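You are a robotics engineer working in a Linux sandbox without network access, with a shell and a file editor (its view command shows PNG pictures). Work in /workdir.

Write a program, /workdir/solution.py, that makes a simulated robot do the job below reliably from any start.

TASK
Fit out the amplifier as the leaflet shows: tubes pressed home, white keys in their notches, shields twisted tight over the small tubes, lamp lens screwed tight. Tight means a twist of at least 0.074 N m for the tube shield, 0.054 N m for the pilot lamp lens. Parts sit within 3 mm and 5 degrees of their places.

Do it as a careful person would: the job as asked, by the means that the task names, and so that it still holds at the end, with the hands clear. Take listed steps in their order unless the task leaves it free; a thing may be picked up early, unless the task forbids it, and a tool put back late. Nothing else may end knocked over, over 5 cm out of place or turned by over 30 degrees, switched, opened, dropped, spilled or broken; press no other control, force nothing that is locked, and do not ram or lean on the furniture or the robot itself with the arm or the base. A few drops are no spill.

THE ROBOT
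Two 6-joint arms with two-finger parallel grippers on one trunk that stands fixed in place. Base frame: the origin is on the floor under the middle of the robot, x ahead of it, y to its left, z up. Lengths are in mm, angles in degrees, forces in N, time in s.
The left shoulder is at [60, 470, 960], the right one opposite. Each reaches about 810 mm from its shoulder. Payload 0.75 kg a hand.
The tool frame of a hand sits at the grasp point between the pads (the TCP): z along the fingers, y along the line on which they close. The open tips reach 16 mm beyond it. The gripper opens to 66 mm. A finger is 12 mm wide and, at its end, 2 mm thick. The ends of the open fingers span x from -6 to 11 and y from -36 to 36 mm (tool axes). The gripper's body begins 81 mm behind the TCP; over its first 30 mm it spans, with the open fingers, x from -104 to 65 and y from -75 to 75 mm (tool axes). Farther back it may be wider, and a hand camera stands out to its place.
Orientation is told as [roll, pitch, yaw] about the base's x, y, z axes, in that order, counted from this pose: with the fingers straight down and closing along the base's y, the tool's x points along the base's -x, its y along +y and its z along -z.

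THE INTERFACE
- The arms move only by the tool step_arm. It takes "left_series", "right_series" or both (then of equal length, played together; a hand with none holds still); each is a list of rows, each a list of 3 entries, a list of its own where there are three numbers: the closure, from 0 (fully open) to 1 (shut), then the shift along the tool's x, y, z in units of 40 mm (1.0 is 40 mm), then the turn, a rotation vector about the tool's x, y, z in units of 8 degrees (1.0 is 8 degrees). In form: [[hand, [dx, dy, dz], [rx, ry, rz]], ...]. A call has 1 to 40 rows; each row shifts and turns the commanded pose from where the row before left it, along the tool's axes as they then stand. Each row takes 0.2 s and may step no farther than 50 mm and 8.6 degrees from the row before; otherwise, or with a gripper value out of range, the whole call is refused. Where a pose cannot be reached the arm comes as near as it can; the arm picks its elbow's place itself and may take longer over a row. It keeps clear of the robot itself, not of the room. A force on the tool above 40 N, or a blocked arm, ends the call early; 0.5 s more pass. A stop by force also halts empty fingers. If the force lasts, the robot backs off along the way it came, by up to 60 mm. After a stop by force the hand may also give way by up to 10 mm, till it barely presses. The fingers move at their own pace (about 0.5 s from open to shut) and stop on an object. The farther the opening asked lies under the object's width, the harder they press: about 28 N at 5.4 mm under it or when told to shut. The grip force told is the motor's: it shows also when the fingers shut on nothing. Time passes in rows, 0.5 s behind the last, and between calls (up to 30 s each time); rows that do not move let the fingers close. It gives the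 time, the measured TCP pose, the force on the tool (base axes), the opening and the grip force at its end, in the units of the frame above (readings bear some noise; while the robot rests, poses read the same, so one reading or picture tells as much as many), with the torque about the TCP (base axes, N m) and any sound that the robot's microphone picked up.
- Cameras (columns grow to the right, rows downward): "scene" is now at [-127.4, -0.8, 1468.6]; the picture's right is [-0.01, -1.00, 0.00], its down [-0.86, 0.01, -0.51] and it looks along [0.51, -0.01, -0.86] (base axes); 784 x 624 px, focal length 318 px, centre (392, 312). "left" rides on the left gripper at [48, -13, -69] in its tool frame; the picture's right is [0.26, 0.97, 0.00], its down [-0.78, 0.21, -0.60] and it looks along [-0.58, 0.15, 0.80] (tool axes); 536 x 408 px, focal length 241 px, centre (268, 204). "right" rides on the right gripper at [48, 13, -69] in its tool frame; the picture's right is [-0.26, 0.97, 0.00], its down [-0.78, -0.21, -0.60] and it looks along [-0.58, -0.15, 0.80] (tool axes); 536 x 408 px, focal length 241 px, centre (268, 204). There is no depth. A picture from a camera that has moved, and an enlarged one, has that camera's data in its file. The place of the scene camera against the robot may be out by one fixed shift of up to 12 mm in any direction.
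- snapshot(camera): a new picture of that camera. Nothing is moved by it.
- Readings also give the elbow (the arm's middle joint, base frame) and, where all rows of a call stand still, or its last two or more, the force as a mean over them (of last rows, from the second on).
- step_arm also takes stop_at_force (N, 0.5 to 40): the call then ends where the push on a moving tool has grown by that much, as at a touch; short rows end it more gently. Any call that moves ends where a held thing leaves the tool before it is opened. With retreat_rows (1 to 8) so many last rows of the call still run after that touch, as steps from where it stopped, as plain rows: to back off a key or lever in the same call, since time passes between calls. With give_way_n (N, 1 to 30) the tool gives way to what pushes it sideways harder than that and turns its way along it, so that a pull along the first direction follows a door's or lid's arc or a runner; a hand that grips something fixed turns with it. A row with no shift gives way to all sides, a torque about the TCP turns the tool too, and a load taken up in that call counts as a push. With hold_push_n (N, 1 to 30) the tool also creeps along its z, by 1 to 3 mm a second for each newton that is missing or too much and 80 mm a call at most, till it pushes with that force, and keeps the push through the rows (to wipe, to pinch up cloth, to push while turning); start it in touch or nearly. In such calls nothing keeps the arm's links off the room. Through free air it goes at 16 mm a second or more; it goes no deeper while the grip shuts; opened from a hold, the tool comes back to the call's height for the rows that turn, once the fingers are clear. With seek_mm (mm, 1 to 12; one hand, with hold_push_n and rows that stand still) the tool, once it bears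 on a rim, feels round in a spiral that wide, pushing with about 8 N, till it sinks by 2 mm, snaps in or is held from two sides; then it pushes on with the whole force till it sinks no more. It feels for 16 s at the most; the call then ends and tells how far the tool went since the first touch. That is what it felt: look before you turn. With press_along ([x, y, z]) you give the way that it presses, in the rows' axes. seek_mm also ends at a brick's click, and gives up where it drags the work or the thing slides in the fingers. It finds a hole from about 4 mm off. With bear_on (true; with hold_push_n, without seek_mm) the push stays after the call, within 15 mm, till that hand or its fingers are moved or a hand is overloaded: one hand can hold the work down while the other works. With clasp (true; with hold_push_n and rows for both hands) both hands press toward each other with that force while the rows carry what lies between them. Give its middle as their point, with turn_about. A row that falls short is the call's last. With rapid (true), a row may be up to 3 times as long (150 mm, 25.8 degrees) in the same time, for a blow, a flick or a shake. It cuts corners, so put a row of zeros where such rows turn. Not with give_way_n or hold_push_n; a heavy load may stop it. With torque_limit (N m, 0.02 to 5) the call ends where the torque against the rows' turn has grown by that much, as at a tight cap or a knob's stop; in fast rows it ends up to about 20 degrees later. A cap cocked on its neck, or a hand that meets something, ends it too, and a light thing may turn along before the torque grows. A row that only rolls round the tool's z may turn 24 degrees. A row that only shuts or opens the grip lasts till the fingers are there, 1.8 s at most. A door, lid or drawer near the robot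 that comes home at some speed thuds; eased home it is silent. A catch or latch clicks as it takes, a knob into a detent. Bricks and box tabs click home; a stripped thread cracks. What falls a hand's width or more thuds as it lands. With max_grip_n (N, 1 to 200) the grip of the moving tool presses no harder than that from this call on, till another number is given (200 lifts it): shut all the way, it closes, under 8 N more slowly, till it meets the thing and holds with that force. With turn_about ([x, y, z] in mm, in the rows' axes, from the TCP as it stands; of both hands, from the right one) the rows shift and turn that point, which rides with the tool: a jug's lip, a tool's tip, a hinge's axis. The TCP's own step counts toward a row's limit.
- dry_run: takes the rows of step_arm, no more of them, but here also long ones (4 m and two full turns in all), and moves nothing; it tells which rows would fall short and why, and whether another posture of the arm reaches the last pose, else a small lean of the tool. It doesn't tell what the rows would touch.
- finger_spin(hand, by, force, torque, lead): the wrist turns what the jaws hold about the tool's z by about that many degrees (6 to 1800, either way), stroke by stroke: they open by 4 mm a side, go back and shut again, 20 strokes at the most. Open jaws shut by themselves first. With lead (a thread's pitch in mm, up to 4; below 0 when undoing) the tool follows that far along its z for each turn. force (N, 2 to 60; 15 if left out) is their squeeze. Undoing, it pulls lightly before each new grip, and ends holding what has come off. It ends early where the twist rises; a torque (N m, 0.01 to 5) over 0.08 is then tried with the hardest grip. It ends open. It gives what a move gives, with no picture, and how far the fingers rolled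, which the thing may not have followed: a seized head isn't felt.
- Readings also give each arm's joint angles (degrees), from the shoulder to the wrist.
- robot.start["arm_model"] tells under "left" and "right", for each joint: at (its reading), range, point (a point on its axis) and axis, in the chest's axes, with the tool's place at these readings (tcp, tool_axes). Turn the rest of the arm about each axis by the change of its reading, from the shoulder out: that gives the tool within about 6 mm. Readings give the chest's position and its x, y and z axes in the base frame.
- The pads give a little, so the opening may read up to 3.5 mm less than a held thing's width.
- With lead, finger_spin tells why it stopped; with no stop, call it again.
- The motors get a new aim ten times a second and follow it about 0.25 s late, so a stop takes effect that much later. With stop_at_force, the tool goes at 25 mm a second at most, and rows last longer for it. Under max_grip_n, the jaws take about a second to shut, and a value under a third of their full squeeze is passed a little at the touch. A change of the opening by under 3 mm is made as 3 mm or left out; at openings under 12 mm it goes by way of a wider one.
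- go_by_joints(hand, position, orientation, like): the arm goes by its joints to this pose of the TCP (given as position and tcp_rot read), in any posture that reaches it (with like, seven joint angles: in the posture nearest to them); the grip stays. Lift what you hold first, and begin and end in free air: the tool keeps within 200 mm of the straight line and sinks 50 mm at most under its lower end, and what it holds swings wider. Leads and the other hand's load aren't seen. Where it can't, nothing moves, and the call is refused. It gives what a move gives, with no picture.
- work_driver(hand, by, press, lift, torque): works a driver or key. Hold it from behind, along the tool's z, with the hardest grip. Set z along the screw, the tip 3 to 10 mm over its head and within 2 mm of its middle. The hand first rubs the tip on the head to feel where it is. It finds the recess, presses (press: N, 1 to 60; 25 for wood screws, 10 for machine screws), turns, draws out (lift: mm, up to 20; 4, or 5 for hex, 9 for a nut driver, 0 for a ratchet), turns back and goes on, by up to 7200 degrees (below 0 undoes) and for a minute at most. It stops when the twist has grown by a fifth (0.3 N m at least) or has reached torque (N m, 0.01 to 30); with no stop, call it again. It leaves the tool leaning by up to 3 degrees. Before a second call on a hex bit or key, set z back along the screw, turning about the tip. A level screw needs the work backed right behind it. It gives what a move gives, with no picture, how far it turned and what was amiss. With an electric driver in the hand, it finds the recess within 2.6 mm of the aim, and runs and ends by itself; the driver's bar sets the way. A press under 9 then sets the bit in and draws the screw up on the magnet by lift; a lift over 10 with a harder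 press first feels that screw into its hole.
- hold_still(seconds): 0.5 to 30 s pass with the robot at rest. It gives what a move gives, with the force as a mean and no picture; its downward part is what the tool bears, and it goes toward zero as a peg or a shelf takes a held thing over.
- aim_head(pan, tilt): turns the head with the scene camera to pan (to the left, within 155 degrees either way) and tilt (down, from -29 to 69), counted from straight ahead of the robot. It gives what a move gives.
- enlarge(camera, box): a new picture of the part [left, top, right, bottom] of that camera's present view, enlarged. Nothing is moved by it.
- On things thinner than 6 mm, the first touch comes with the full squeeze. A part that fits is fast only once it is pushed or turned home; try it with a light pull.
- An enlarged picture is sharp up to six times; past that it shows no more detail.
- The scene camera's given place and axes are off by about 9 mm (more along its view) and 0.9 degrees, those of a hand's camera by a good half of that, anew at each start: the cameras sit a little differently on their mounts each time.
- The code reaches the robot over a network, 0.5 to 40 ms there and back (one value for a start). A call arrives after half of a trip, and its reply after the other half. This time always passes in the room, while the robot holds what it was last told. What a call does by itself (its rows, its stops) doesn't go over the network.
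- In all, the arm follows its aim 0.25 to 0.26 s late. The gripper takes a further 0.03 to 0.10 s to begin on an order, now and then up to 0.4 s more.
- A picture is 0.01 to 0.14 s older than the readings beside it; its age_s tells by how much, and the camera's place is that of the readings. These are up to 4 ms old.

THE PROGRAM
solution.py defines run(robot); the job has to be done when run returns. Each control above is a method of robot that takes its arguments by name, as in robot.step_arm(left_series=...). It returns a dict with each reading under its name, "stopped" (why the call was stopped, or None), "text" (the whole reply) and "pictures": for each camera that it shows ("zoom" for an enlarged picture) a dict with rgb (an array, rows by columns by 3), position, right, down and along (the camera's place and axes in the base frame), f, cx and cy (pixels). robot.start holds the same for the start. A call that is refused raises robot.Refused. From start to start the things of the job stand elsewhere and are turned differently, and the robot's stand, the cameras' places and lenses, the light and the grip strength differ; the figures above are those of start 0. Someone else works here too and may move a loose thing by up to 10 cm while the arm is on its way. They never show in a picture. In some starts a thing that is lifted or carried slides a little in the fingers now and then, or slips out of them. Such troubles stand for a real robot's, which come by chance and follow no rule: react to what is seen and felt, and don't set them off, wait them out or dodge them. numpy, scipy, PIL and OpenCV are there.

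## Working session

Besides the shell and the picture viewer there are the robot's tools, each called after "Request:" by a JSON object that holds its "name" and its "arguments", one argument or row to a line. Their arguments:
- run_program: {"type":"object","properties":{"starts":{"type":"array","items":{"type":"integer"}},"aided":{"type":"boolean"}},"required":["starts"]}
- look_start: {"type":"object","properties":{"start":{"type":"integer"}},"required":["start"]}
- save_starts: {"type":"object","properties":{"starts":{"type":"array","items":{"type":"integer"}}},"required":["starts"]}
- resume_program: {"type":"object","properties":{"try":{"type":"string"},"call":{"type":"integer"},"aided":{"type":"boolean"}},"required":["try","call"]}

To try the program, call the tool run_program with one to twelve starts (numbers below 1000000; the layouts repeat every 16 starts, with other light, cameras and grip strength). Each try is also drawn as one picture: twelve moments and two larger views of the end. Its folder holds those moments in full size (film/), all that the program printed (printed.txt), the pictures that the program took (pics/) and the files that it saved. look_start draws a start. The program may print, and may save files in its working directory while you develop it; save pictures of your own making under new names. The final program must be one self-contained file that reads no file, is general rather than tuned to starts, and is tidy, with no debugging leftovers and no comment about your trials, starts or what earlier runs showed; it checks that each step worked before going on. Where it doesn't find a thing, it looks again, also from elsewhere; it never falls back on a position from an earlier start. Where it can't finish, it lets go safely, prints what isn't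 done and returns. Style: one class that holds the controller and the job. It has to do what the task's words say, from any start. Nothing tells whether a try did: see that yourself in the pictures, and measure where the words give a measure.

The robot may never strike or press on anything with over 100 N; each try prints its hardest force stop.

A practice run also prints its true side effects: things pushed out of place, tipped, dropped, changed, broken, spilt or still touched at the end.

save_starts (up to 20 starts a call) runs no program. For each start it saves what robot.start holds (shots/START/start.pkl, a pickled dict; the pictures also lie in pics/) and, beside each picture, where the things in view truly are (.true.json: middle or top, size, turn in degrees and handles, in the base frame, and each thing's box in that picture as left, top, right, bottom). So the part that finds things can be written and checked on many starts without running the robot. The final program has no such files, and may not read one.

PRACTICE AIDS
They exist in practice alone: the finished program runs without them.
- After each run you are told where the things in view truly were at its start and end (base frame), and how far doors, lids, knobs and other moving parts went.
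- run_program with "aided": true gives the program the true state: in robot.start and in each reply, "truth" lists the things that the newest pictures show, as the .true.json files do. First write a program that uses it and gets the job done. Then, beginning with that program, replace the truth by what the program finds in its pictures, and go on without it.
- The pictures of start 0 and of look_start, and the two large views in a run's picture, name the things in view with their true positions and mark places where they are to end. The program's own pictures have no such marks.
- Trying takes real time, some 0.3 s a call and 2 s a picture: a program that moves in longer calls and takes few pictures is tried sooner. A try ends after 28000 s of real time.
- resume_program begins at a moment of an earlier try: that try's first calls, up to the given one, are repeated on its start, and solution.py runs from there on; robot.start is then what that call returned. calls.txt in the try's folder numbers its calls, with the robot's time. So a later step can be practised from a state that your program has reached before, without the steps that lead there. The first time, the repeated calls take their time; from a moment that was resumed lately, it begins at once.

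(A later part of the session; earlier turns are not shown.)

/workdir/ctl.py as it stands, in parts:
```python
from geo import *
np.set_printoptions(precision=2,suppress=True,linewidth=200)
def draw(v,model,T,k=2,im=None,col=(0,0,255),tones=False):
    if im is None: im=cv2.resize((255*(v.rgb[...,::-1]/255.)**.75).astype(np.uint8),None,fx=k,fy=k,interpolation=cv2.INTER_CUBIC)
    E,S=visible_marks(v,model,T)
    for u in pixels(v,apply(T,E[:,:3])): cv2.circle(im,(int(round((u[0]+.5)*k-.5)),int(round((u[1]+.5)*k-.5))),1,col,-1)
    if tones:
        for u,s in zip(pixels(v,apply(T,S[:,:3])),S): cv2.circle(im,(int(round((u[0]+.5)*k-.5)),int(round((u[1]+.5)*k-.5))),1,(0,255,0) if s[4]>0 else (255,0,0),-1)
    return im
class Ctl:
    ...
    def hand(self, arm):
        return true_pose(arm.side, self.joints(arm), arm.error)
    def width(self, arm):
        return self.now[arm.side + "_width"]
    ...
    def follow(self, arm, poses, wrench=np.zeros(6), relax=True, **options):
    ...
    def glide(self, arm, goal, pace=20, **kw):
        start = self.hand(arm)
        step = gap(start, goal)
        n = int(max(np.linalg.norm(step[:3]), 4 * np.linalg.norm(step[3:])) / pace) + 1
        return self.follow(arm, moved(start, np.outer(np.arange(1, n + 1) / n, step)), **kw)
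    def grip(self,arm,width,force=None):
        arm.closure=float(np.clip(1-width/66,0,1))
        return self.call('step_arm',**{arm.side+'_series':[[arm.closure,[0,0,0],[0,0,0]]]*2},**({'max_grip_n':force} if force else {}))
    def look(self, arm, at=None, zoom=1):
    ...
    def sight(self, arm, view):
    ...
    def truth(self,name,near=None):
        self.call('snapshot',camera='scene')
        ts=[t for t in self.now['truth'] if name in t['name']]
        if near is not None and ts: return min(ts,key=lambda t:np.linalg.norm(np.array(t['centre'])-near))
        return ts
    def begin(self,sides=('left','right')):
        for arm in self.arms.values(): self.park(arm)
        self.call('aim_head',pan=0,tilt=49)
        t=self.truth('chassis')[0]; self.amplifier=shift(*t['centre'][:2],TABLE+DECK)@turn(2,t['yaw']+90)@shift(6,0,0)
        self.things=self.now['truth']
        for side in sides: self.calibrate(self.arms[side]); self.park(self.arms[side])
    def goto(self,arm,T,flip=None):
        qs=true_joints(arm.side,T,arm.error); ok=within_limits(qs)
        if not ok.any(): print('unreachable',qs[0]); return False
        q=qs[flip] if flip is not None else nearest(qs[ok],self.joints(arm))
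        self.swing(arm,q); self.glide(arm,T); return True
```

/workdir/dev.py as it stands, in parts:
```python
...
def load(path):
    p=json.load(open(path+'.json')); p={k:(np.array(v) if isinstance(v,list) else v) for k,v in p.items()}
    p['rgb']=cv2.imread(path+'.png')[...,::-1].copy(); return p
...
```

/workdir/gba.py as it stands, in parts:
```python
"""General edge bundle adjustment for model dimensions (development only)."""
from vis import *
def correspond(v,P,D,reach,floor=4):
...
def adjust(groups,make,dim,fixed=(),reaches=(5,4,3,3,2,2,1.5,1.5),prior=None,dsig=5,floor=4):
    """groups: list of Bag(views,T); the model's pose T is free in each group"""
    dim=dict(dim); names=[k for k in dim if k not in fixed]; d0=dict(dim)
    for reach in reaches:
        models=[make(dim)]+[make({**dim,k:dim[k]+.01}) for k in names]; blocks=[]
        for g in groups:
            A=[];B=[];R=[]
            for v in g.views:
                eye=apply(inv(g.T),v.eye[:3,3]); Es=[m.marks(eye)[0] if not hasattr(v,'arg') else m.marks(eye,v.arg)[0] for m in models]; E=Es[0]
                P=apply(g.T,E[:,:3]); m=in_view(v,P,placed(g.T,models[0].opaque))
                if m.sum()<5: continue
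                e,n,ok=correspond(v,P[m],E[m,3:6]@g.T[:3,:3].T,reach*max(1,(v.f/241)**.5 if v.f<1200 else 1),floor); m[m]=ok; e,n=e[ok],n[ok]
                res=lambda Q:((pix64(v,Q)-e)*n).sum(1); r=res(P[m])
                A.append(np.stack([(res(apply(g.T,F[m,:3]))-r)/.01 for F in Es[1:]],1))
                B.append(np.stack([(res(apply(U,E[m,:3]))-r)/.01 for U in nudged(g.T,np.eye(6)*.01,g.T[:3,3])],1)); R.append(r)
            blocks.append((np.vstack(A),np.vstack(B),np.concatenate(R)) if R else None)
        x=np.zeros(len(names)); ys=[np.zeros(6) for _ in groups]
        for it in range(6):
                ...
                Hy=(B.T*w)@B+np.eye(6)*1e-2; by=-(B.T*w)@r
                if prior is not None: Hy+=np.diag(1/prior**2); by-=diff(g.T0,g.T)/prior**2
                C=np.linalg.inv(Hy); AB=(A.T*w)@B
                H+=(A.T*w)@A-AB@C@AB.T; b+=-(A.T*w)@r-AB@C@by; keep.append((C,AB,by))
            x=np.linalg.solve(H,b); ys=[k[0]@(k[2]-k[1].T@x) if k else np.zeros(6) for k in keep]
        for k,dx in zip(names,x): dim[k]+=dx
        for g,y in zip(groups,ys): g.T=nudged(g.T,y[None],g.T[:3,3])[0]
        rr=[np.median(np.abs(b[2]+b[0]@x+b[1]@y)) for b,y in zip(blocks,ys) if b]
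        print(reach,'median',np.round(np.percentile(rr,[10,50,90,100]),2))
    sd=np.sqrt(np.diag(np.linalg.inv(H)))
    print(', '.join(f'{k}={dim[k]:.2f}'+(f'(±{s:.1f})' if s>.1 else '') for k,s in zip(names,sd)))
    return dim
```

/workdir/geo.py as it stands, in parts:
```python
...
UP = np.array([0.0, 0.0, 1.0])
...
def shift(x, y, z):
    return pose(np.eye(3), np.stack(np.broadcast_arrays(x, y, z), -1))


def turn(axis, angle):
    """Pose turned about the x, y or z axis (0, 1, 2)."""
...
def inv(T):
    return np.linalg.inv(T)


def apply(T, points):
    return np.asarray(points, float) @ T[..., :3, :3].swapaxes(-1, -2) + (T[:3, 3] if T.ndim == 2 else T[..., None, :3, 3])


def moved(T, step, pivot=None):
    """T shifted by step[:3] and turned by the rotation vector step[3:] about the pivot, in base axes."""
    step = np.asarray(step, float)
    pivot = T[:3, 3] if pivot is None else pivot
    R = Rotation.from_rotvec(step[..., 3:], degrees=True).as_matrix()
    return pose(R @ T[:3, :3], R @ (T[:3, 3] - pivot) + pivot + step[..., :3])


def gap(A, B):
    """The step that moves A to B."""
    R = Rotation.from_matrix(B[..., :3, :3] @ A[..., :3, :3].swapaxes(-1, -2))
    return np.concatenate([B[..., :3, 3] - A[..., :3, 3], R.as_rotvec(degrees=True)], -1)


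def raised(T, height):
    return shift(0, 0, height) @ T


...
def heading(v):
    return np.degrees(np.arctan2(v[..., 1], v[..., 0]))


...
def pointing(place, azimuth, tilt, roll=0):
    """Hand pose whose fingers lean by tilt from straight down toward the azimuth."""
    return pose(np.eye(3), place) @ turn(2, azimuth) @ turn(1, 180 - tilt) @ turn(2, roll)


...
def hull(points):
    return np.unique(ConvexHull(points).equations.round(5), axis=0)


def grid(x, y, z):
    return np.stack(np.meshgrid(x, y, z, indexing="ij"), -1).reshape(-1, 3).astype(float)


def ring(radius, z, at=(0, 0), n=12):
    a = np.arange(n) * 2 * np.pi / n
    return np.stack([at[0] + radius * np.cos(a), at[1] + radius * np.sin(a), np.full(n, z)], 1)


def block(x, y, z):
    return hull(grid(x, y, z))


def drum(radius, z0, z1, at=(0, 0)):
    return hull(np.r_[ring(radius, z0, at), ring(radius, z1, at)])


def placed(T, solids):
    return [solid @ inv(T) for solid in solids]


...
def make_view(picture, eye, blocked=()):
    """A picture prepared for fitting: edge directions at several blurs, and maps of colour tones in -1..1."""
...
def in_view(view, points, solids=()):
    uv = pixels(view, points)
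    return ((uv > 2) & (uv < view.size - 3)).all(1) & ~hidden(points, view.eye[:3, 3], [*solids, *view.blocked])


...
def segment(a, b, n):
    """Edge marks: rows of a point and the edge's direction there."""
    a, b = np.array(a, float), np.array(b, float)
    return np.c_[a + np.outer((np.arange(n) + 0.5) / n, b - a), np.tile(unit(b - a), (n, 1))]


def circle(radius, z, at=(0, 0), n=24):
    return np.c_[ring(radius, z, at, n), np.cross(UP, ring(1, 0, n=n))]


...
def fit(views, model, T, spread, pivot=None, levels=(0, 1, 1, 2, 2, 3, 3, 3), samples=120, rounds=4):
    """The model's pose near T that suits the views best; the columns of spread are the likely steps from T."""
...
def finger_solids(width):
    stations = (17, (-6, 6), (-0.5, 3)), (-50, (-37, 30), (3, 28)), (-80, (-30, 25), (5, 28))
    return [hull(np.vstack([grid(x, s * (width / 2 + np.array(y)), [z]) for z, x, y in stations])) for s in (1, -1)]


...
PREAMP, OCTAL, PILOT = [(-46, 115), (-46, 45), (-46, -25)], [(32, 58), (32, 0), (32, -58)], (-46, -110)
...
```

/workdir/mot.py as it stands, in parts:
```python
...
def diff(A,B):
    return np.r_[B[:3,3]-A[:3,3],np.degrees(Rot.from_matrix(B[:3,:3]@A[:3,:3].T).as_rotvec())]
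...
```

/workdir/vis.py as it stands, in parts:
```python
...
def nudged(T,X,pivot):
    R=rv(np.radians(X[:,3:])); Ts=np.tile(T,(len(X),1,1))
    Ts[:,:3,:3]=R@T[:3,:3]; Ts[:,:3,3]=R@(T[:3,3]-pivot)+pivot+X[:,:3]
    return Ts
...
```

View /workdir/tmp/m.png

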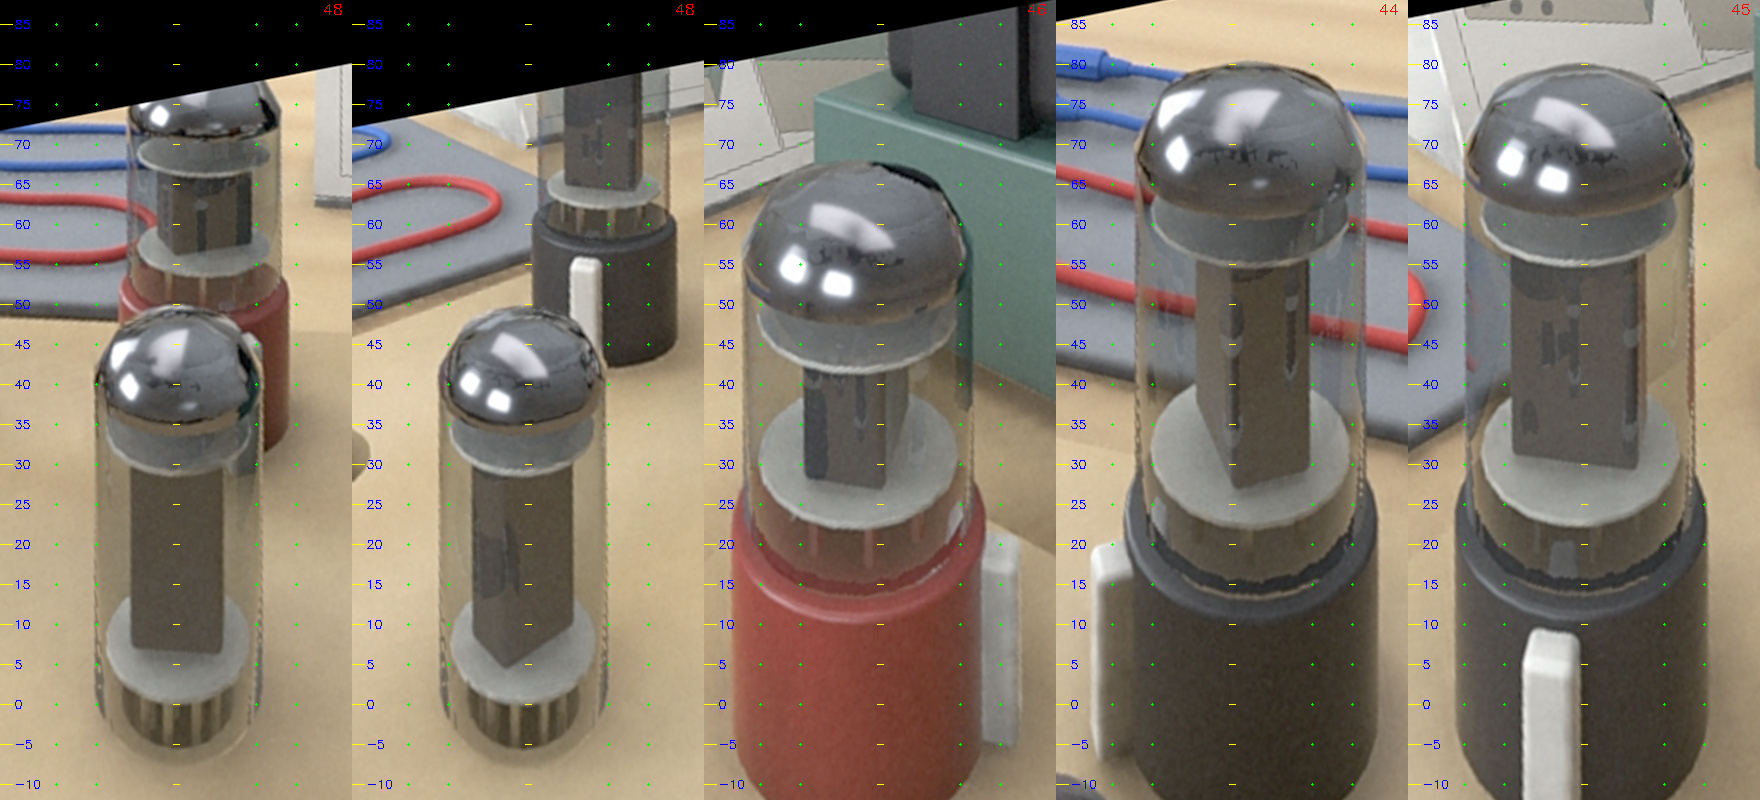

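View /workdir/tmp/m2.png

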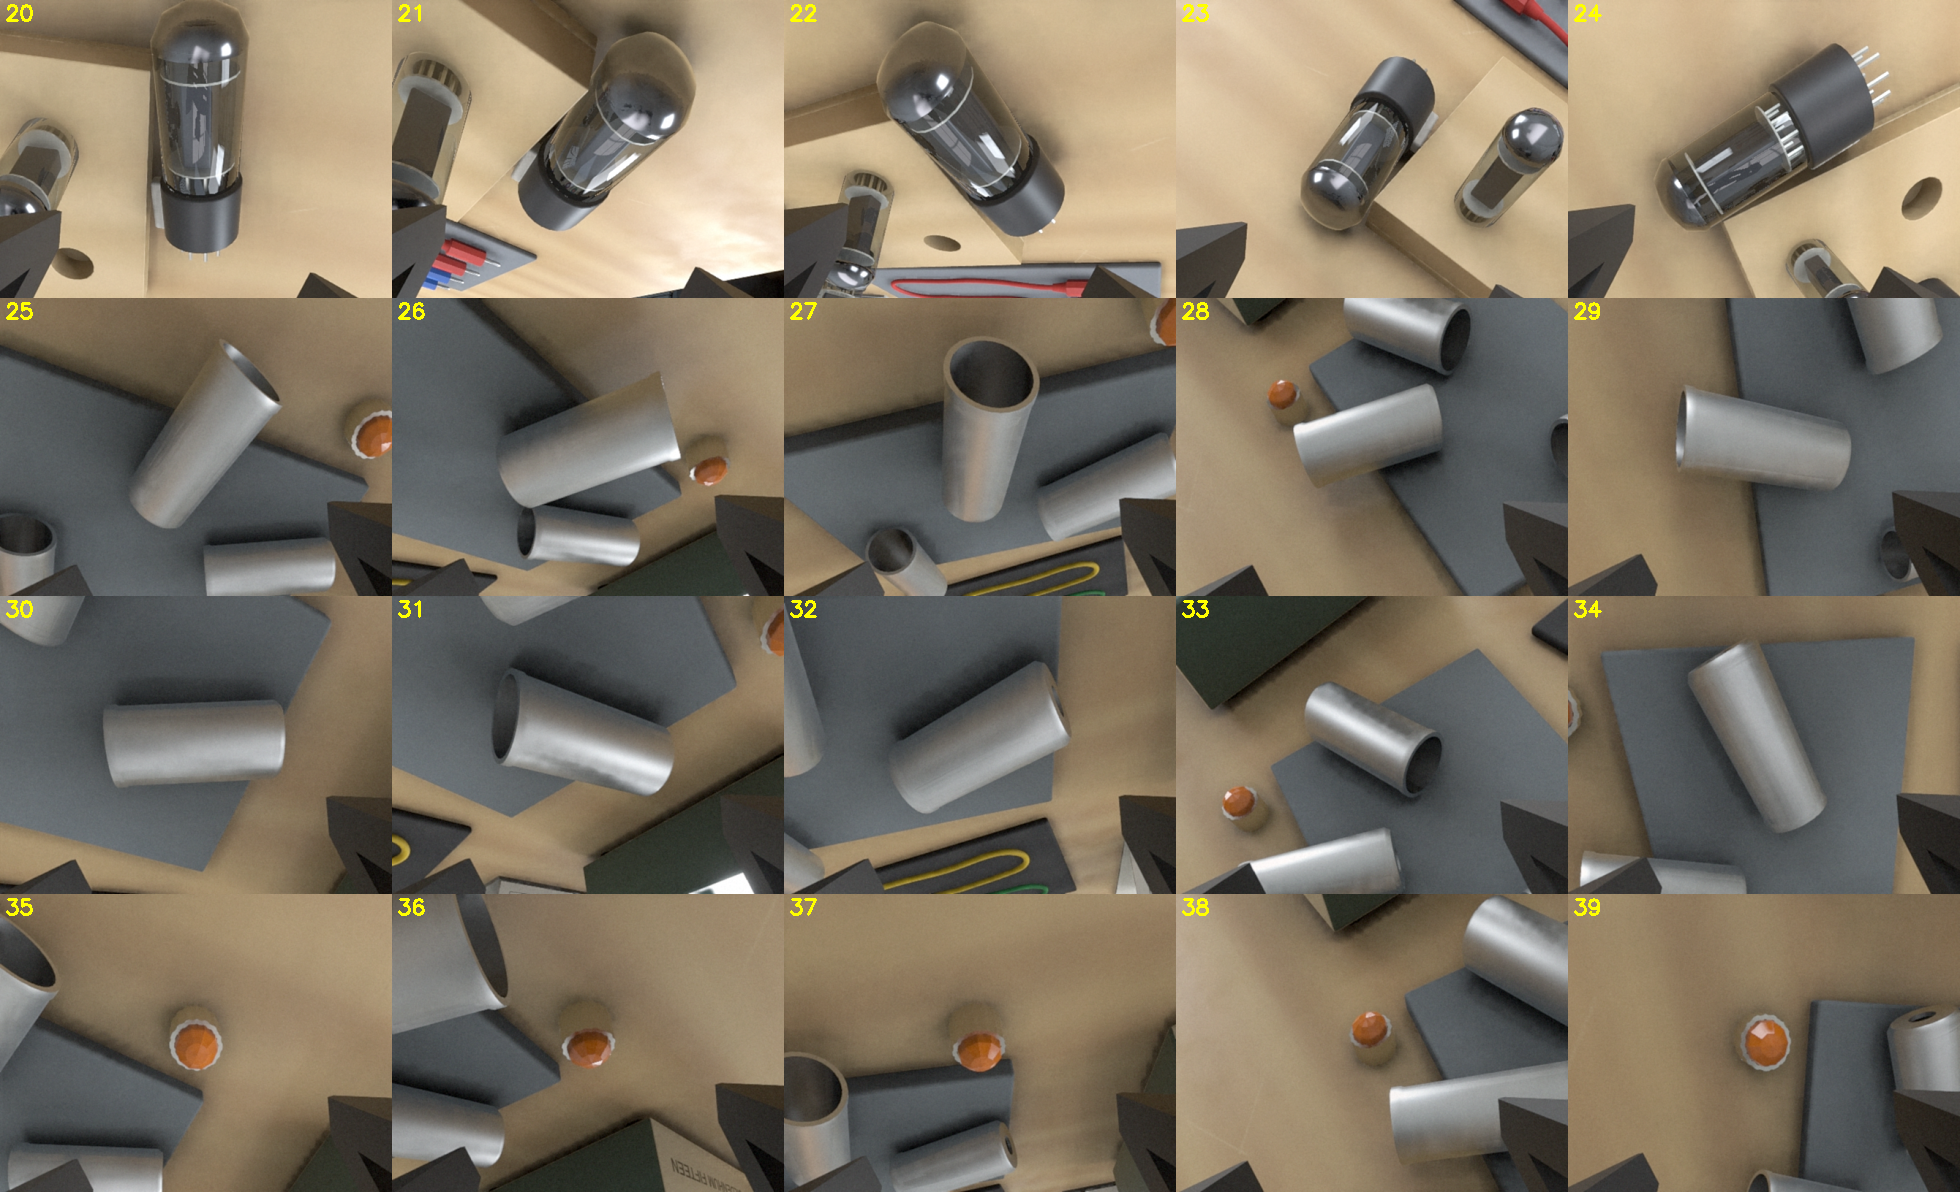

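```bash
cd /workdir && cat > exp.py <<'EOF'
from ctl import *
import pickle
class Exp(Ctl):
    def show(s,tag,arm,G,name,ref):
        H=s.hand(arm); P=H@inv(G); d=gap(ref,P); t=s.truth(name,P[:3,3]+UP*20); n=s.now; h=arm.side
        txt=s.last_text
        print(tag,'part',d,'F',np.array(n[h+'_wrist_force']),'M',np.array(n[h+'_wrist_torque']),'w',n[h+'_width'],'gf',n[h+'_gripper_force'],
              '| true',(np.array(t['centre'])-ref[:3,3]).round(1) if t else None,t and (t['yaw'],t['tilt']),txt)
    last_text=''
    def call(s,name,**kw):
        r=super().call(name,**kw)
        if name not in('snapshot','enlarge'):
            s.last_text+=' '.join(l for l in r['text'].split('\n') if 'sound' in l or 'heard' in l or 'click' in l)
            if r.get('sound'): print('SOUND',r['sound'])
        return r
    def pick(s,arm,P,G,width,force=None,back=50):
        T=P@G; pre=T@shift(0,0,-back)
        s.grip(arm,width)
        s.goto(arm,raised(pre,70)); s.glide(arm,pre); s.look(arm,P[:3,3]+P[:3,2]*25,2); s.glide(arm,T,pace=10); s.glide(arm,T)
        s.grip(arm,0,force); print('picked',s.width(arm),s.now[arm.side+'_gripper_force'],gap(T,s.hand(arm)))
        return inv(P)@s.hand(arm)
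    def leave(s,arm,width):
        s.grip(arm,width); T=s.hand(arm)@shift(0,0,-50); s.glide(arm,T); s.glide(arm,raised(T,70))
    def save(s): pickle.dump((s.shots,s.log,s.amplifier),open('shots.pkl','wb'))
def grasp(g,az,beta,roll=180,deep=6): return pointing([0,0,g],az,beta,roll)@shift(0,0,-deep)
EOF
cat > solution.py <<'EOF'
import sys
sys.path.insert(0,'/workdir')
from exp import *
def run(robot):
    c=Exp(robot); c.begin(); L=c.arms['left']
    for p,k,off in (([472,230,759],0,0),([470,300,759],1,1.5),([468,370,759],2,2.5)):
        P=shift(*p); G=c.pick(L,P,grasp(30,0,45+5*k),40)
        c.glide(L,raised(P@G,20),pace=10); c.glide(L,raised(P@G,130)); c.look(L); c.look(L,(c.hand(L)@inv(G))[:3,3]+UP*20,2)
        S=c.amplifier@shift(*PREAMP[k],9.2)@turn(2,-15-3*k)
        c.goto(L,raised(S@G,80)); c.glide(L,raised(S@G,11)); c.sight(L,c.look(L)); c.glide(L,raised(S@G,11))
        c.look(L,S[:3,3]+UP*20,2); c.show('hover',L,G,'small',S)
        A=shift(0,off,0)@S
        for z in (8,5,2,0):
            c.glide(L,raised(A@G,z)); c.show(f'z{z}',L,G,'small',S)
        for F in (4,8,12,16,20,25,30):
            z=gap(S@G,c.hand(L))[2]
            c.follow(L,[raised(A@G,z-1)],wrench=np.array([0,0,-F,0,0,0.]),relax=False); c.show(f'F{F}',L,G,'small',S)
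        if k==0: print(c.now['text'][:0],list(c.now.keys()))
        c.glide(L,c.hand(L)); c.look(L,S[:3,3]+UP*20,2); c.leave(L,40); c.show('left',L,G,'small',S); c.look(L,S[:3,3]+UP*20,2)
    c.save()
EOF
```

```text
(no output)
```

Request:
{"name": "run_program", "arguments": {
  "starts": [28],
  "aided": true
}}

```text
start 28: the program ran to its end; ended at 162 s after 180 calls; force stops 0; side effects: none; picture: runs/015_start28/film.png
truly, at the start (base frame, mm): amplifier chassis middle [530.0, -10.0, 801.0], turned -92.0 degrees; power tube middle [465.0, 422.0, 755.0], turned -90.0 degrees; power tube middle [529.0, 303.0, 793.0], turned -143.0 degrees; rectifier tube middle [530.0, 231.0, 787.0], turned -63.0 degrees; small glass tube middle [468.0, 370.0, 779.0], turned -88.0 degrees; small glass tube middle [470.0, 300.0, 779.0], turned -88.0 degrees; small glass tube middle [472.0, 230.0, 779.0], turned -88.0 degrees; tube shield middle [439.0, -310.0, 763.0], turned 60.0 degrees; tube shield middle [515.0, -384.0, 763.0], turned 73.0 degrees; tube shield middle [495.0, -269.0, 763.0], turned -170.0 degrees; pilot lamp lens middle [431.0, -239.0, 749.0], turned -132.0 degrees; tube holder middle [502.0, 301.0, 749.0], turned -88.0 degrees; shield board middle [496.0, -324.0, 744.0], turned -102.0 degrees
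truly, at the end (base frame, mm): amplifier chassis middle [530.0, -10.0, 801.0], turned -92.0 degrees; power tube middle [465.0, 422.0, 755.0], turned -90.0 degrees; small glass tube middle [489.0, -34.0, 824.0], turned -111.0 degrees; small glass tube middle [491.0, 36.0, 824.0], turned -104.0 degrees; tube shield middle [439.0, -310.0, 763.0], turned 60.0 degrees; tube shield middle [515.0, -384.0, 763.0], turned 73.0 degrees; tube shield middle [495.0, -269.0, 763.0], turned -170.0 degrees; pilot lamp lens middle [431.0, -239.0, 749.0], turned -132.0 degrees; amplifier leaflet middle [766.0, -8.0, 873.0], turned -94.0 degrees; shield board middle [496.0, -324.0, 744.0], turned -102.0 degrees; tube holder middle [502.0, 301.0, 749.0], turned -88.0 degrees; yellow patch lead middle [641.0, -360.0, 748.0]; red patch lead middle [642.0, 330.0, 748.0]
-0.6 -0.4 19.8] (-104.0, 0) heard: snapheard: snap
left part [-34.96  13.63 102.14  -0.17  -0.48  -0.2 ] F [ 1.2 -0.5 -0.1] M [ 0.02 -0.02 -0.04] w 40.3 gf 0.1 | true [-0.6 -0.4 19.8] (-104.0, 0) heard: snapheard: snap
picked 19.5 33.6 [ 0.87 -0.3   0.34 -0.15 -0.12 -0.16]
  sight left [-0.2   0.18  0.06 -0.18 -0.17  0.02] 0.65 481
hover part [ 0.33  0.36 10.24 -0.09  0.12  0.21] F [ 0.7  0.3 -0.2] M [-0.03  0.04 -0.03] w 19.5 gf 32.3 | true [-0.2  0.6 30.8] (-111.0, 0) heard: snapheard: snap
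z8 part [ 0.89  1.58  8.95 -0.12 -0.1  -0.02] F [ 1.2 -3.1 -0.9] M [ 0.02 -0.03  0.08] w 19.5 gf 32.9 | true [-0.2  1.6 29.8] (-111.0, 0) heard: snapheard: snap
z5 part [-0.49  2.19  6.38 -0.03 -0.07 -0.32] F [0.9 0.5 0.9] M [-0.03 -0.05 -0.02] w 19.5 gf 33.3 | true [-1.2  1.6 26.8] (-111.0, 0) heard: snapheard: snap
z2 part [ 0.29  1.63  5.4  -0.2  -0.15  0.05] F [ 1.9 -2.3 -0.1] M [ 0.02 -0.04  0.05] w 19.5 gf 33.3 | true [-0.2  1.6 25.8] (-111.0, 0) heard: snapheard: snap
z0 part [-0.17  0.76  3.3  -0.46  0.   -0.02] F [ 2.5 -0.4 -0.2] M [-0.13 -0.09 -0.02] w 19.5 gf 33.4 | true [-1.2  0.6 23.8] (-111.0, 1) heard: snapheard: snap
F4 part [-1.19  1.82  1.84 -0.15  0.38 -0.03] F [ 4.9 -8.  -1.6] M [-0.18 -0.06 -0.09] w 19.5 gf 33.0 | true [-1.2  1.6 21.8] (-111.0, 3) heard: snapheard: snap
F8 part [-1.36  1.91  0.87 -0.3   0.02 -0.12] F [ 3.8 -9.2  7. ] M [-0.12 -0.1   0.1 ] w 19.5 gf 32.5 | true [-2.2  1.6 20.8] (-111.0, 5) heard: snapheard: snap
F12 part [-0.99  1.43  0.27 -0.22 -0.11 -0.06] F [-4.8  4.  14.3] M [-0.12  0.04 -0.18] w 19.5 gf 32.9 | true [-2.2  0.6 20.8] (-111.0, 5) heard: snapheard: snap
F16 part [ 0.01  0.75 -0.41 -0.09 -0.07 -0.19] F [ 1.2 -1.7 14.6] M [-0.05 -0.15 -0.1 ] w 19.5 gf 33.2 | true [-1.2  0.6 19.8] (-111.0, 1) heard: snapheard: snapheard: snap
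F20 part [-0.21  1.08 -0.35 -0.25  0.12 -0.37] F [ 11.6 -16.9   7.5] M [ 0.02 -0.05 -0.11] w 19.5 gf 33.3 | true [-1.2  0.6 19.8] (-111.0, 1) heard: snapheard: snapheard: snap
F25 part [ 0.05  0.88 -0.31 -0.64 -0.05 -0.16] F [  9.8 -11.9  21.6] M [-0.17  0.01 -0.02] w 19.5 gf 32.8 | true [-1.2  0.6 19.8] (-111.0, 1) heard: snapheard: snapheard: snap
F30 part [-0.02  1.12 -0.35 -0.35  0.12 -0.17] F [ 5.9 -2.5 24.8] M [-0.13 -0.21 -0.22] w 19.5 gf 33.1 | true [-1.2  0.6 19.8] (-111.0, 1) heard: snapheard: snapheard: snap
left part [-38.23  16.28  97.8   -0.63   0.27   0.12] F [ 1.  -2.5 -1.2] M [-0.02  0.04 -0.03] w 40.5 gf 0.0 | true [-0.2 -0.4 19.8] (-111.0, 0) heard: snapheard: snapheard: snap
```

```bash
cd /workdir && sed 's/heard: snap/S/g' runs/015_start28/printed.txt | sed -n 15,44p | cut -c1-175; python -c "
import pickle,cv2,numpy as np
S,log,amp=pickle.load(open('runs/015_start28/shots.pkl','rb'))
ims=[cv2.putText((255*(s['pic']['rgb'][...,::-1]/255.)**.8).astype(np.uint8),str(i),(5,20),0,0.7,(0,255,255),2) for i,s in enumerate(S)]
sel=[10,12,13,14,21,29]
cv2.imwrite('tmp/m.png',np.vstack([np.hstack([ims[j] for j in sel[3*i:3*i+3]]) for i in range(2)]))
"
```

```text
picked 19.5 33.0 [ 0.63 -0.35 -0.49  0.01 -0.06  0.03]
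  sight left [-0.77  0.06 -0.74 -0.05 -0.02 -0.05] 0.65 588
hover part [ 1.   -0.62 10.45 -0.12  0.1   0.12] F [-0.4 -0.3 -1.1] M [-0.08  0.   -0.08] w 19.1 gf 33.4 | true [ 1.  -1.3 30.8] (-96.0, 0) 
z8 part [ 1.12 -1.17  7.93 -0.19 -0.02 -0.16] F [ 0.2  0.1 -1.8] M [ 0.    0.04 -0.03] w 19.1 gf 32.8 | true [ 1.  -1.3 28.8] (-96.0, 0) 
z5 part [ 1.23 -0.7   6.21 -0.09 -0.17 -0.17] F [ 0.9 -0.2  2.5] M [-0.11 -0.05 -0.12] w 19.1 gf 33.0 | true [ 2.  -1.3 26.8] (-96.0, 0) 
z2 part [ 1.48 -1.01  6.22 -0.21 -0.41  0.05] F [-2.4  2.8  0.8] M [-0.05  0.04 -0.08] w 19.1 gf 32.7 | true [ 2.  -1.3 26.8] (-96.0, 0) 
z0 part [ 2.79 -2.05  6.21 -0.45 -0.55 -0.14] F [-0.3  1.8  3.9] M [-0.11 -0.01 -0.14] w 19.1 gf 33.4 | true [ 3.  -2.3 26.8] (-96.0, 1) 
F4 part [ 0.76 -1.01  6.13 -0.22 -0.2   0.07] F [ 4.3 -3.5  0.3] M [-0.07 -0.04 -0.11] w 19.1 gf 33.3 | true [ 1.  -1.3 26.8] (-96.0, 0) 
F8 part [-1.1   0.48  3.96 -0.12  0.31  0.29] F [ 2.7 -3.1  0.3] M [ 0.11 -0.08  0.09] w 19.1 gf 33.0 | true [-1.  -0.3 24.8] (-96.0, 0) 
F12 part [ 0.57 -0.1  -0.1  -0.03  0.42  0.27] F [-10.7   9.8  15.1] M [ 0.14  0.13 -0.02] w 19.1 gf 32.7 | true [ 1.  -0.3 20.8] (-95.0, 2) 
F16 part [ 0.23  0.37 -0.91 -0.01  0.11  0.2 ] F [-4.5  6.3 24.6] M [ 0.02 -0.24  0.03] w 19.1 gf 33.3 | true [-0.  -0.3 19.8] (-95.0, 1) S
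F20 part [ 0.29  0.46 -0.89  0.01 -0.04  0.15] F [-5.1  6.3 26.3] M [ 0.1  -0.29  0.12] w 19.1 gf 33.0 | true [-0.  -0.3 19.8] (-95.0, 1) S
F25 part [ 0.32  0.43 -0.94 -0.04 -0.    0.2 ] F [-5.7  7.3 30. ] M [ 0.1  -0.28  0.02] w 19.1 gf 32.7 | true [-0.  -0.3 19.8] (-95.0, 1) S
F30 part [ 0.21  0.55 -1.09 -0.08 -0.01  0.23] F [ 0.8  0.6 30.4] M [ 0.12 -0.32  0.1 ] w 19.1 gf 33.0 | true [-0.  -0.3 19.8] (-95.0, 1) S
 ['stopped', 'text', 't', 'left_position', 'left_tcp_rot', 'left_wrist_force', 'left_wrist_torque', 'left_width', 'left_gripper_force', 'left_joint angles', 'left_elbow', 'rig
left part [-33.48   8.73 105.67  -0.34  -0.03   0.09] F [-0.1  0.6 -1.5] M [-0.1  -0.06 -0.11] w 40.1 gf 0.2 | true [-0.  -0.3 19.8] (-95.0, 0) S
picked 19.5 33.4 [ 0.55 -0.5   0.73 -0.08 -0.13  0.19]
  sight left [ 0.08  0.22  0.14 -0.1  -0.17  0.01] 0.61 538
hover part [ 0.7   0.22 13.28 -0.05 -0.2   0.08] F [-0.3  0.6 -0.9] M [ 0.03 -0.03  0.06] w 19.3 gf 33.4 | true [ 0.4 -0.4 33.8] (-104.0, 1) S
z8 part [ 0.42  2.47  9.33  0.22  0.13 -0.03] F [-1.7  1.9 -0.4] M [ 0.1  -0.06  0.06] w 19.3 gf 32.6 | true [-0.6  1.6 29.8] (-104.0, 1) S
z5 part [ 0.22  1.68  6.11 -0.23  0.26  0.15] F [-1.3  2.9  0. ] M [-0.01  0.   -0.03] w 19.3 gf 32.9 | true [-0.6  0.6 26.8] (-104.0, 1) S
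z2 part [ 0.7   0.03  5.72 -0.47 -0.25  0.11] F [-0.4  0.   0.4] M [0.01 0.03 0.01] w 19.3 gf 32.9 | true [ 0.4 -0.4 25.8] (-104.0, 1) S
z0 part [-0.28  0.54  1.4  -0.09 -0.09 -0.11] F [ 0.3 -1.5 -0.9] M [-0.01 -0.11  0.07] w 19.3 gf 32.7 | true [-0.6 -0.4 21.8] (-104.0, 1) S
F4 part [-0.01  0.94  0.64 -0.22  0.01  0.12] F [-0.4 -3.   7.2] M [-0.09 -0.04  0.04] w 19.3 gf 32.9 | true [-0.6  0.6 20.8] (-104.0, 1) S
F8 part [ 0.28  0.92  0.5  -0.07 -0.1  -0.13] F [-0.6 -0.2 12.6] M [ 0.   -0.08  0.08] w 19.3 gf 32.9 | true [-0.6  0.6 20.8] (-104.0, 1) S
F12 part [ 0.01  0.91 -0.22 -0.08  0.16  0.05] F [ 6.  -4.  12.2] M [-0.24 -0.13 -0.21] w 19.3 gf 33.4 | true [-0.6 -0.4 19.8] (-104.0, 1) SS
F16 part [ 0.59  0.7  -0.39 -0.3  -0.1   0.08] F [-0.1 -3.1 18.3] M [0.05 0.01 0.11] w 19.3 gf 33.3 | true [-0.6 -0.4 19.8] (-104.0, 0) SS
F20 part [ 0.63  1.18 -0.51  0.18 -0.23 -0.22] F [ 5.5 -5.2 20.4] M [-0.1  -0.19 -0.07] w 19.3 gf 33.1 | true [-0.6 -0.4 19.8] (-104.0, 0) SS
F25 part [ 0.55  0.8  -0.68 -0.21 -0.05 -0.17] F [ 2.1 -2.9 27.6] M [ 0.07 -0.25  0.03] w 19.3 gf 32.9 | true [-0.6 -0.4 19.8] (-104.0, 0) SS
F30 part [ 0.58  0.89 -0.64 -0.19 -0.09 -0.18] F [ 4.4 -5.3 30.1] M [-0.1  -0.17 -0.01] w 19.3 gf 33.0 | true [-0.6 -0.4 19.8] (-104.0, 0) SS
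```

View /workdir/tmp/m.png

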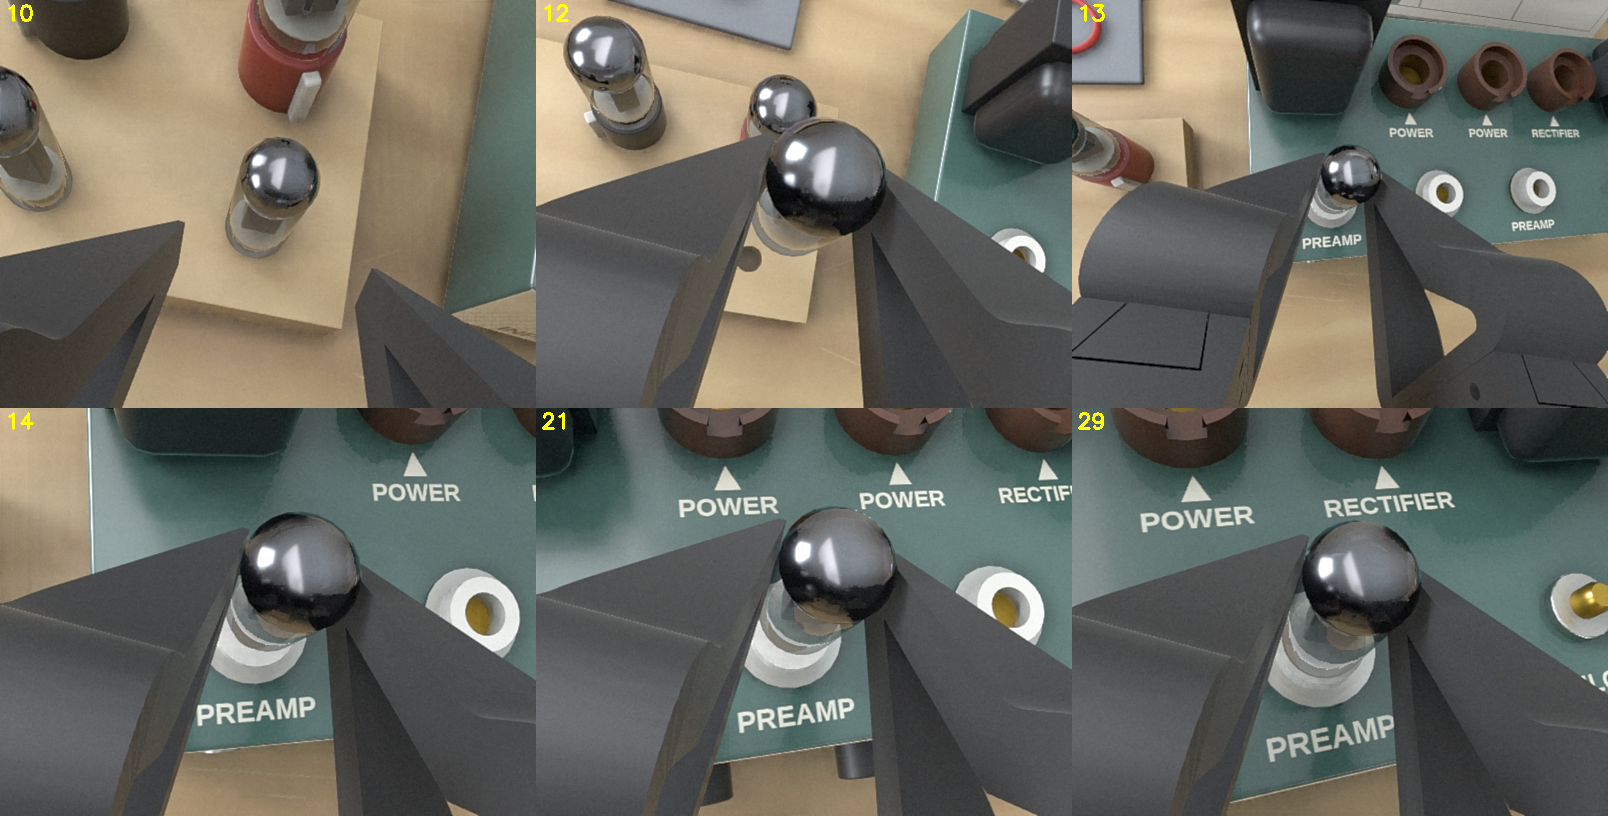

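```bash
cd /workdir && cat > parts.py <<'EOF'
from geo import *
KEEP_ALL=[False]
def lathe_edges(eye, profile, sharp, pitch=2.5):
    """Outline and sharp rims of a turned body; the profile lists (radius, z) from the bottom up."""
    r, z = np.array(profile, float).T
    out_r, out_z = np.diff(z), -np.diff(r)
    away, toward = np.hypot(*eye[:2]), np.arctan2(eye[1], eye[0])
    lead = out_r * r[:-1] - out_z * (eye[2] - z[:-1])
    marks = []
    for k in range(len(r) - 1):
        if k:
            rim = circle(r[k], z[k], n=32)
            below, above = (out_r[j] * (rim[:, :2] @ eye[:2]) / r[k] > lead[j] for j in (k - 1, k))
            seen=below | above if k in sharp else below != above
            if KEEP_ALL[0]: rim[~seen]=np.nan; seen[:]=True
            marks.append(rim[seen])
        n=int(np.hypot(out_r[k], out_z[k]) / pitch + .73)
        if KEEP_ALL[0]: n=3 if abs(out_r[k])<8 else 10
        if abs(lead[k]) < abs(out_r[k]) * away:
            for a in toward + np.array([1, -1]) * np.arccos(lead[k] / (out_r[k] * away)):
                ends = [(r[j] * np.cos(a), r[j] * np.sin(a), z[j]) for j in (k, k + 1)]
                marks.append(segment(*ends, max(n,1)))
        elif KEEP_ALL[0]: marks.append(np.full((2*n,6),np.nan))
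    return np.vstack(marks)
def lathe_solid(profile):
    return hull(np.vstack([ring(r, z) for r, z in profile]))
def box_edges(x, y, z, n):
    V = grid(x, y, z)
    return np.vstack([segment(V[i], V[i | k], n[k // 2]) for i in range(8) for k in (1, 2, 4) if not i & k])
def disc(r,z0,z1): return [(0,z0),(r,z0),(r,z1),(0,z1)]
def turned(bodies, glass, rims=(), extra=(), solids=(), tones=()):
    """bodies: (profile, sharp corners); rims: (radius, z, facing) of holes"""
    opaque=[lathe_solid(p) for p,_ in bodies]+list(solids)
    tones=np.vstack([np.zeros((0,5)),*tones])
    def marks(eye):
        E=[lathe_edges(eye,p,s) for p,s in bodies+glass]+list(extra)
        for r,z,f in rims:
            c=circle(r,z,n=28)
            if (eye[2]-z)*f>0: E.append(c)
            elif KEEP_ALL[0]: E.append(c*np.nan)
        return np.vstack(E),tones
    return Bag(marks=marks,opaque=opaque)
SMALL=dict(g=10.4,g0=0,m=8.8,m0=7.5,m1=36,d0=41,dr=9.8,d1=44.5,dr1=7.8,d2=46.5,dr2=4,top=47)
def small(d):
    d=Bag(**d)
    return turned([(disc(d.m,d.m0-.3,d.m0+.3),()),(disc(d.m,d.m1-.3,d.m1+.3),()),([(0,d.d0),(d.dr,d.d0),(d.dr1,d.d1),(d.dr2,d.d2),(0,d.top)],())],
        [(disc(d.g,d.g0,d.d0-1)[:3],())],solids=[drum(5,d.m0,d.m1)])
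POWER=dict(b=15.9,b0=0,b1=24,bt=15,b2=25,g=14.3,m=12,m0=31.5,m1=63,d0=70,dr=13.5,d1=74,dr1=10.5,d2=76.5,dr2=5,top=77,kw=3.2,kx=20,k0=0,k1=21)
def power(d):
    d=Bag(**d)
    return turned([([(0,d.b0),(d.b,d.b0),(d.b,d.b1),(d.bt,d.b2),(0,d.b2)],(1,)),(disc(d.m,d.m0-.3,d.m0+.3),()),(disc(d.m,d.m1-.3,d.m1+.3),()),([(0,d.d0),(d.dr,d.d0),(d.dr1,d.d1),(d.dr2,d.d2),(0,d.top)],())],
        [([(d.g,d.b2),(d.g,d.d0-1)],())],solids=[drum(6,d.m0,d.m1),block((-d.kx,-15),(-d.kw,d.kw),(d.k0,d.k1))],extra=[box_edges((-d.kx,-d.b),(-d.kw,d.kw),(d.k0,d.k1),(8,3,2))])
SHIELD=dict(l=13.5,l1=2.5,r=13.1,z1=58.5,rt=12,top=60,i=11.8,h=5)
def shield(d):
    d=Bag(**d)
    return turned([([(0,0),(d.l,0),(d.r,d.l1),(d.r,d.z1),(d.rt,d.top),(0,d.top)],(1,4))],[],rims=[(d.i,0,-1),(d.h,d.top,1)])
LENS=dict(r=9.3,z0=0,z1=12,dr=7.6,d1=15.5,dr1=6,d2=17.5,dr2=2.8,top=18)
def lens(d):
    d=Bag(**d)
    return turned([(disc(d.r,d.z0,d.z1),(2,)),([(0,d.z1),(d.dr,d.z1),(d.dr1,d.d1),(d.dr2,d.d2),(0,d.top)],())],[],rims=[(4.5,0,-1)])
def lying(c,az,mid,roll=0): return shift(*c)@turn(2,az)@turn(1,90)@turn(2,roll)@shift(0,0,-mid)
EOF
cat > t7.py <<'EOF'
from rect import *
from parts import *
import gba, sys
S,things,amp=pickle.load(open('runs/014_start28/shots.pkl','rb'))
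def views(i): return [make_view(s['pic'],s['eye'],placed(s['T'],finger_solids(66))) for s in S[i:i+5]]
sp=np.diag([1.5,1.5,1.5,2,2,2.])
def best(vs,M,Ts,spread=sp,c=30):
    fs=[fit(vs,M,T,spread,apply(T,[0,0,c]),samples=60) for T in Ts]; f=max(fs,key=lambda f:f.score); print('fit',[round(g.score) for g in fs],round(f.match,2),f.T[:3,3],f.T[:3,2]); return Bag(views=vs,T=f.T,T0=f.T)
def ba(gs,make,dim,fixed):
    import geo
    KEEP_ALL[0]=True
    d=gba.adjust(gs,make,dim,fixed=fixed,reaches=(3,3,2,2,1.5,1.5),dsig=1,prior=np.array([1,1,1,2,2,2.])); KEEP_ALL[0]=False
    for g in gs: print('  pose',g.T[:3,3],g.T[:3,2],heading(g.T[:3,0]))
    return d
ims=[]
def show(g,M,i): ims.append(draw(g.views[i],M,g.T,2)[110:710,310:760])
gs=[best(views(0),small(SMALL),[shift(472,230,759)]),best(views(5),small(SMALL),[shift(468,370,759)])]
for g in gs:
    for v in g.views: v.blocked+=[]
d=ba(gs,small,SMALL,('top',)); show(gs[0],small(d),0); show(gs[1],small(d),2)
gs=[best(views(15),power(POWER),[shift(529,303,759)@turn(2,-143+90+k) for k in(0,90,180,270)]),best(views(20),power(POWER),[lying([465,422,755],180,33,k) for k in range(0,360,45)],np.diag([3,3,2,15,3,6.]))]
d=ba(gs,power,POWER,('b0',)); show(gs[0],power(d),2); show(gs[1],power(d),4)
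gs=[best(views(i),shield(SHIELD),[lying(c,a,30) for a in range(0,360,30)],np.diag([2,2,1,2,2,12.])) for i,c in((25,[439,-310,763]),(30,[495,-269,763]))]
d=ba(gs,shield,SHIELD,()); show(gs[0],shield(d),2); show(gs[1],shield(d),2)
gs=[best(views(35),lens(LENS),[shift(431,-239,740)],c=9)]
d=ba(gs,lens,LENS,('top',)); show(gs[0],lens(d),0); show(gs[0],lens(d),2)
cv2.imwrite('tmp/m.png',np.vstack([np.hstack(ims[:4]),np.hstack(ims[4:])]))
EOF
python - <<'EOF'
s=open('/workdir/gba.py').read()
s=s.replace('from vis import *','from geo import *\ndiff=gap\ndef nudged(T,X,p): return moved(T,X,p)')
s=s.replace("P=apply(g.T,E[:,:3]); m=in_view(v,P,placed(g.T,models[0].opaque))","fin=np.all([np.isfinite(F).all(1) for F in Es],0); Es=[F[fin] for F in Es]; E=Es[0]\n                P=apply(g.T,E[:,:3]); m=in_view(v,P,placed(g.T,models[0].opaque))")
s=s.replace("        print(reach,'median'","        if reach==reaches[-1]: print(reach,'median'")
open('/workdir/gba.py','w').write(s)
EOF
time python t7.py
```

```text
fit [225] 0.35 [473.56 229.68 758.6 ] [-0.03  0.03  1.  ]
fit [233] 0.35 [469.49 369.81 759.42] [0.01 0.   1.  ]
1.5 median [0.64 0.65 0.66 0.66]
1.5 median [0.6  0.63 0.65 0.66]
g=10.51, g0=1.55(±0.3), m=9.03, m0=7.24(±0.3), m1=34.69(±0.3), d0=40.57(±0.3), dr=10.34, d1=44.86(±0.4), dr1=7.60, d2=46.78(±0.5), dr2=4.14(±0.7)
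  pose [473.47 229.85 758.86] [-0.01  0.01  1.  ] 0.44417222087280955
  pose [469.43 370.11 759.21] [ 0.01 -0.01  1.  ] 1.4920749539854823
fit [343, 269, 272, 276] 0.33 [531.58 301.38 758.41] [-0.    0.01  1.  ]
fit [270, 218, 215, 261, 269, 234, 292, 253] 0.3 [499.62 429.98 756.44] [-0.98 -0.18  0.  ]
1.5 median [0.47 0.57 0.66 0.69]
1.5 median [0.44 0.55 0.65 0.67]
b=15.89, b1=23.96, bt=14.58(±0.1), b2=25.37, g=14.45, m=12.51, m0=31.42, m1=61.91, d0=69.73, dr=14.50, d1=74.97, dr1=10.23(±0.1), d2=78.01(±0.1), dr2=3.06(±0.3), top=77.00(±1.0), kw=2.72, kx=19.75, k0=0.69, k1=22.05
  pose [531.2  301.67 758.55] [0.01 0.   1.  ] -53.47720802641065
  pose [499.7  429.89 756.66] [-0.98 -0.18 -0.03] 100.34656894390314
fit [279, 2, 14, 11, 210, 208, 207, 3, 12, 8, 276, 286] 0.49 [ 412.95 -295.26  763.31] [ 0.88 -0.48 -0.01]
fit [32, -4, 296, 303, 302, 29, 23, -5, 225, 230, 232, 216] 0.52 [ 500.37 -298.48  762.87] [-0.19  0.98 -0.01]
1.5 median [0.44 0.51 0.58 0.6 ]
1.5 median [0.46 0.51 0.57 0.58]
l=13.58, l1=3.36(±0.5), r=13.17, z1=57.99, rt=11.45, top=60.02, i=11.85, h=4.87
  pose [ 412.96 -295.33  763.39] [ 0.88 -0.48 -0.  ] 67.29114621384974
  pose [ 500.33 -298.49  762.97] [-0.2   0.98 -0.  ] -162.81603101692548
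fit [150] 0.33 [ 430.99 -238.89  739.97] [-0.01 -0.01  1.  ]
1.5 median [0.52 0.52 0.52 0.52]
1.5 median [0.5 0.5 0.5 0.5]
r=9.33, z0=0.54(±0.5), z1=11.90(±0.5), dr=7.84, d1=14.61(±0.5), dr1=7.26, d2=17.50(±1.0), dr2=2.80(±1.0)
  pose [ 431.02 -238.99  739.51] [-0.  0.  1.] -1.4927526078752917
real	0m8.615s
user	0m8.382s
sys	0m0.395s
```

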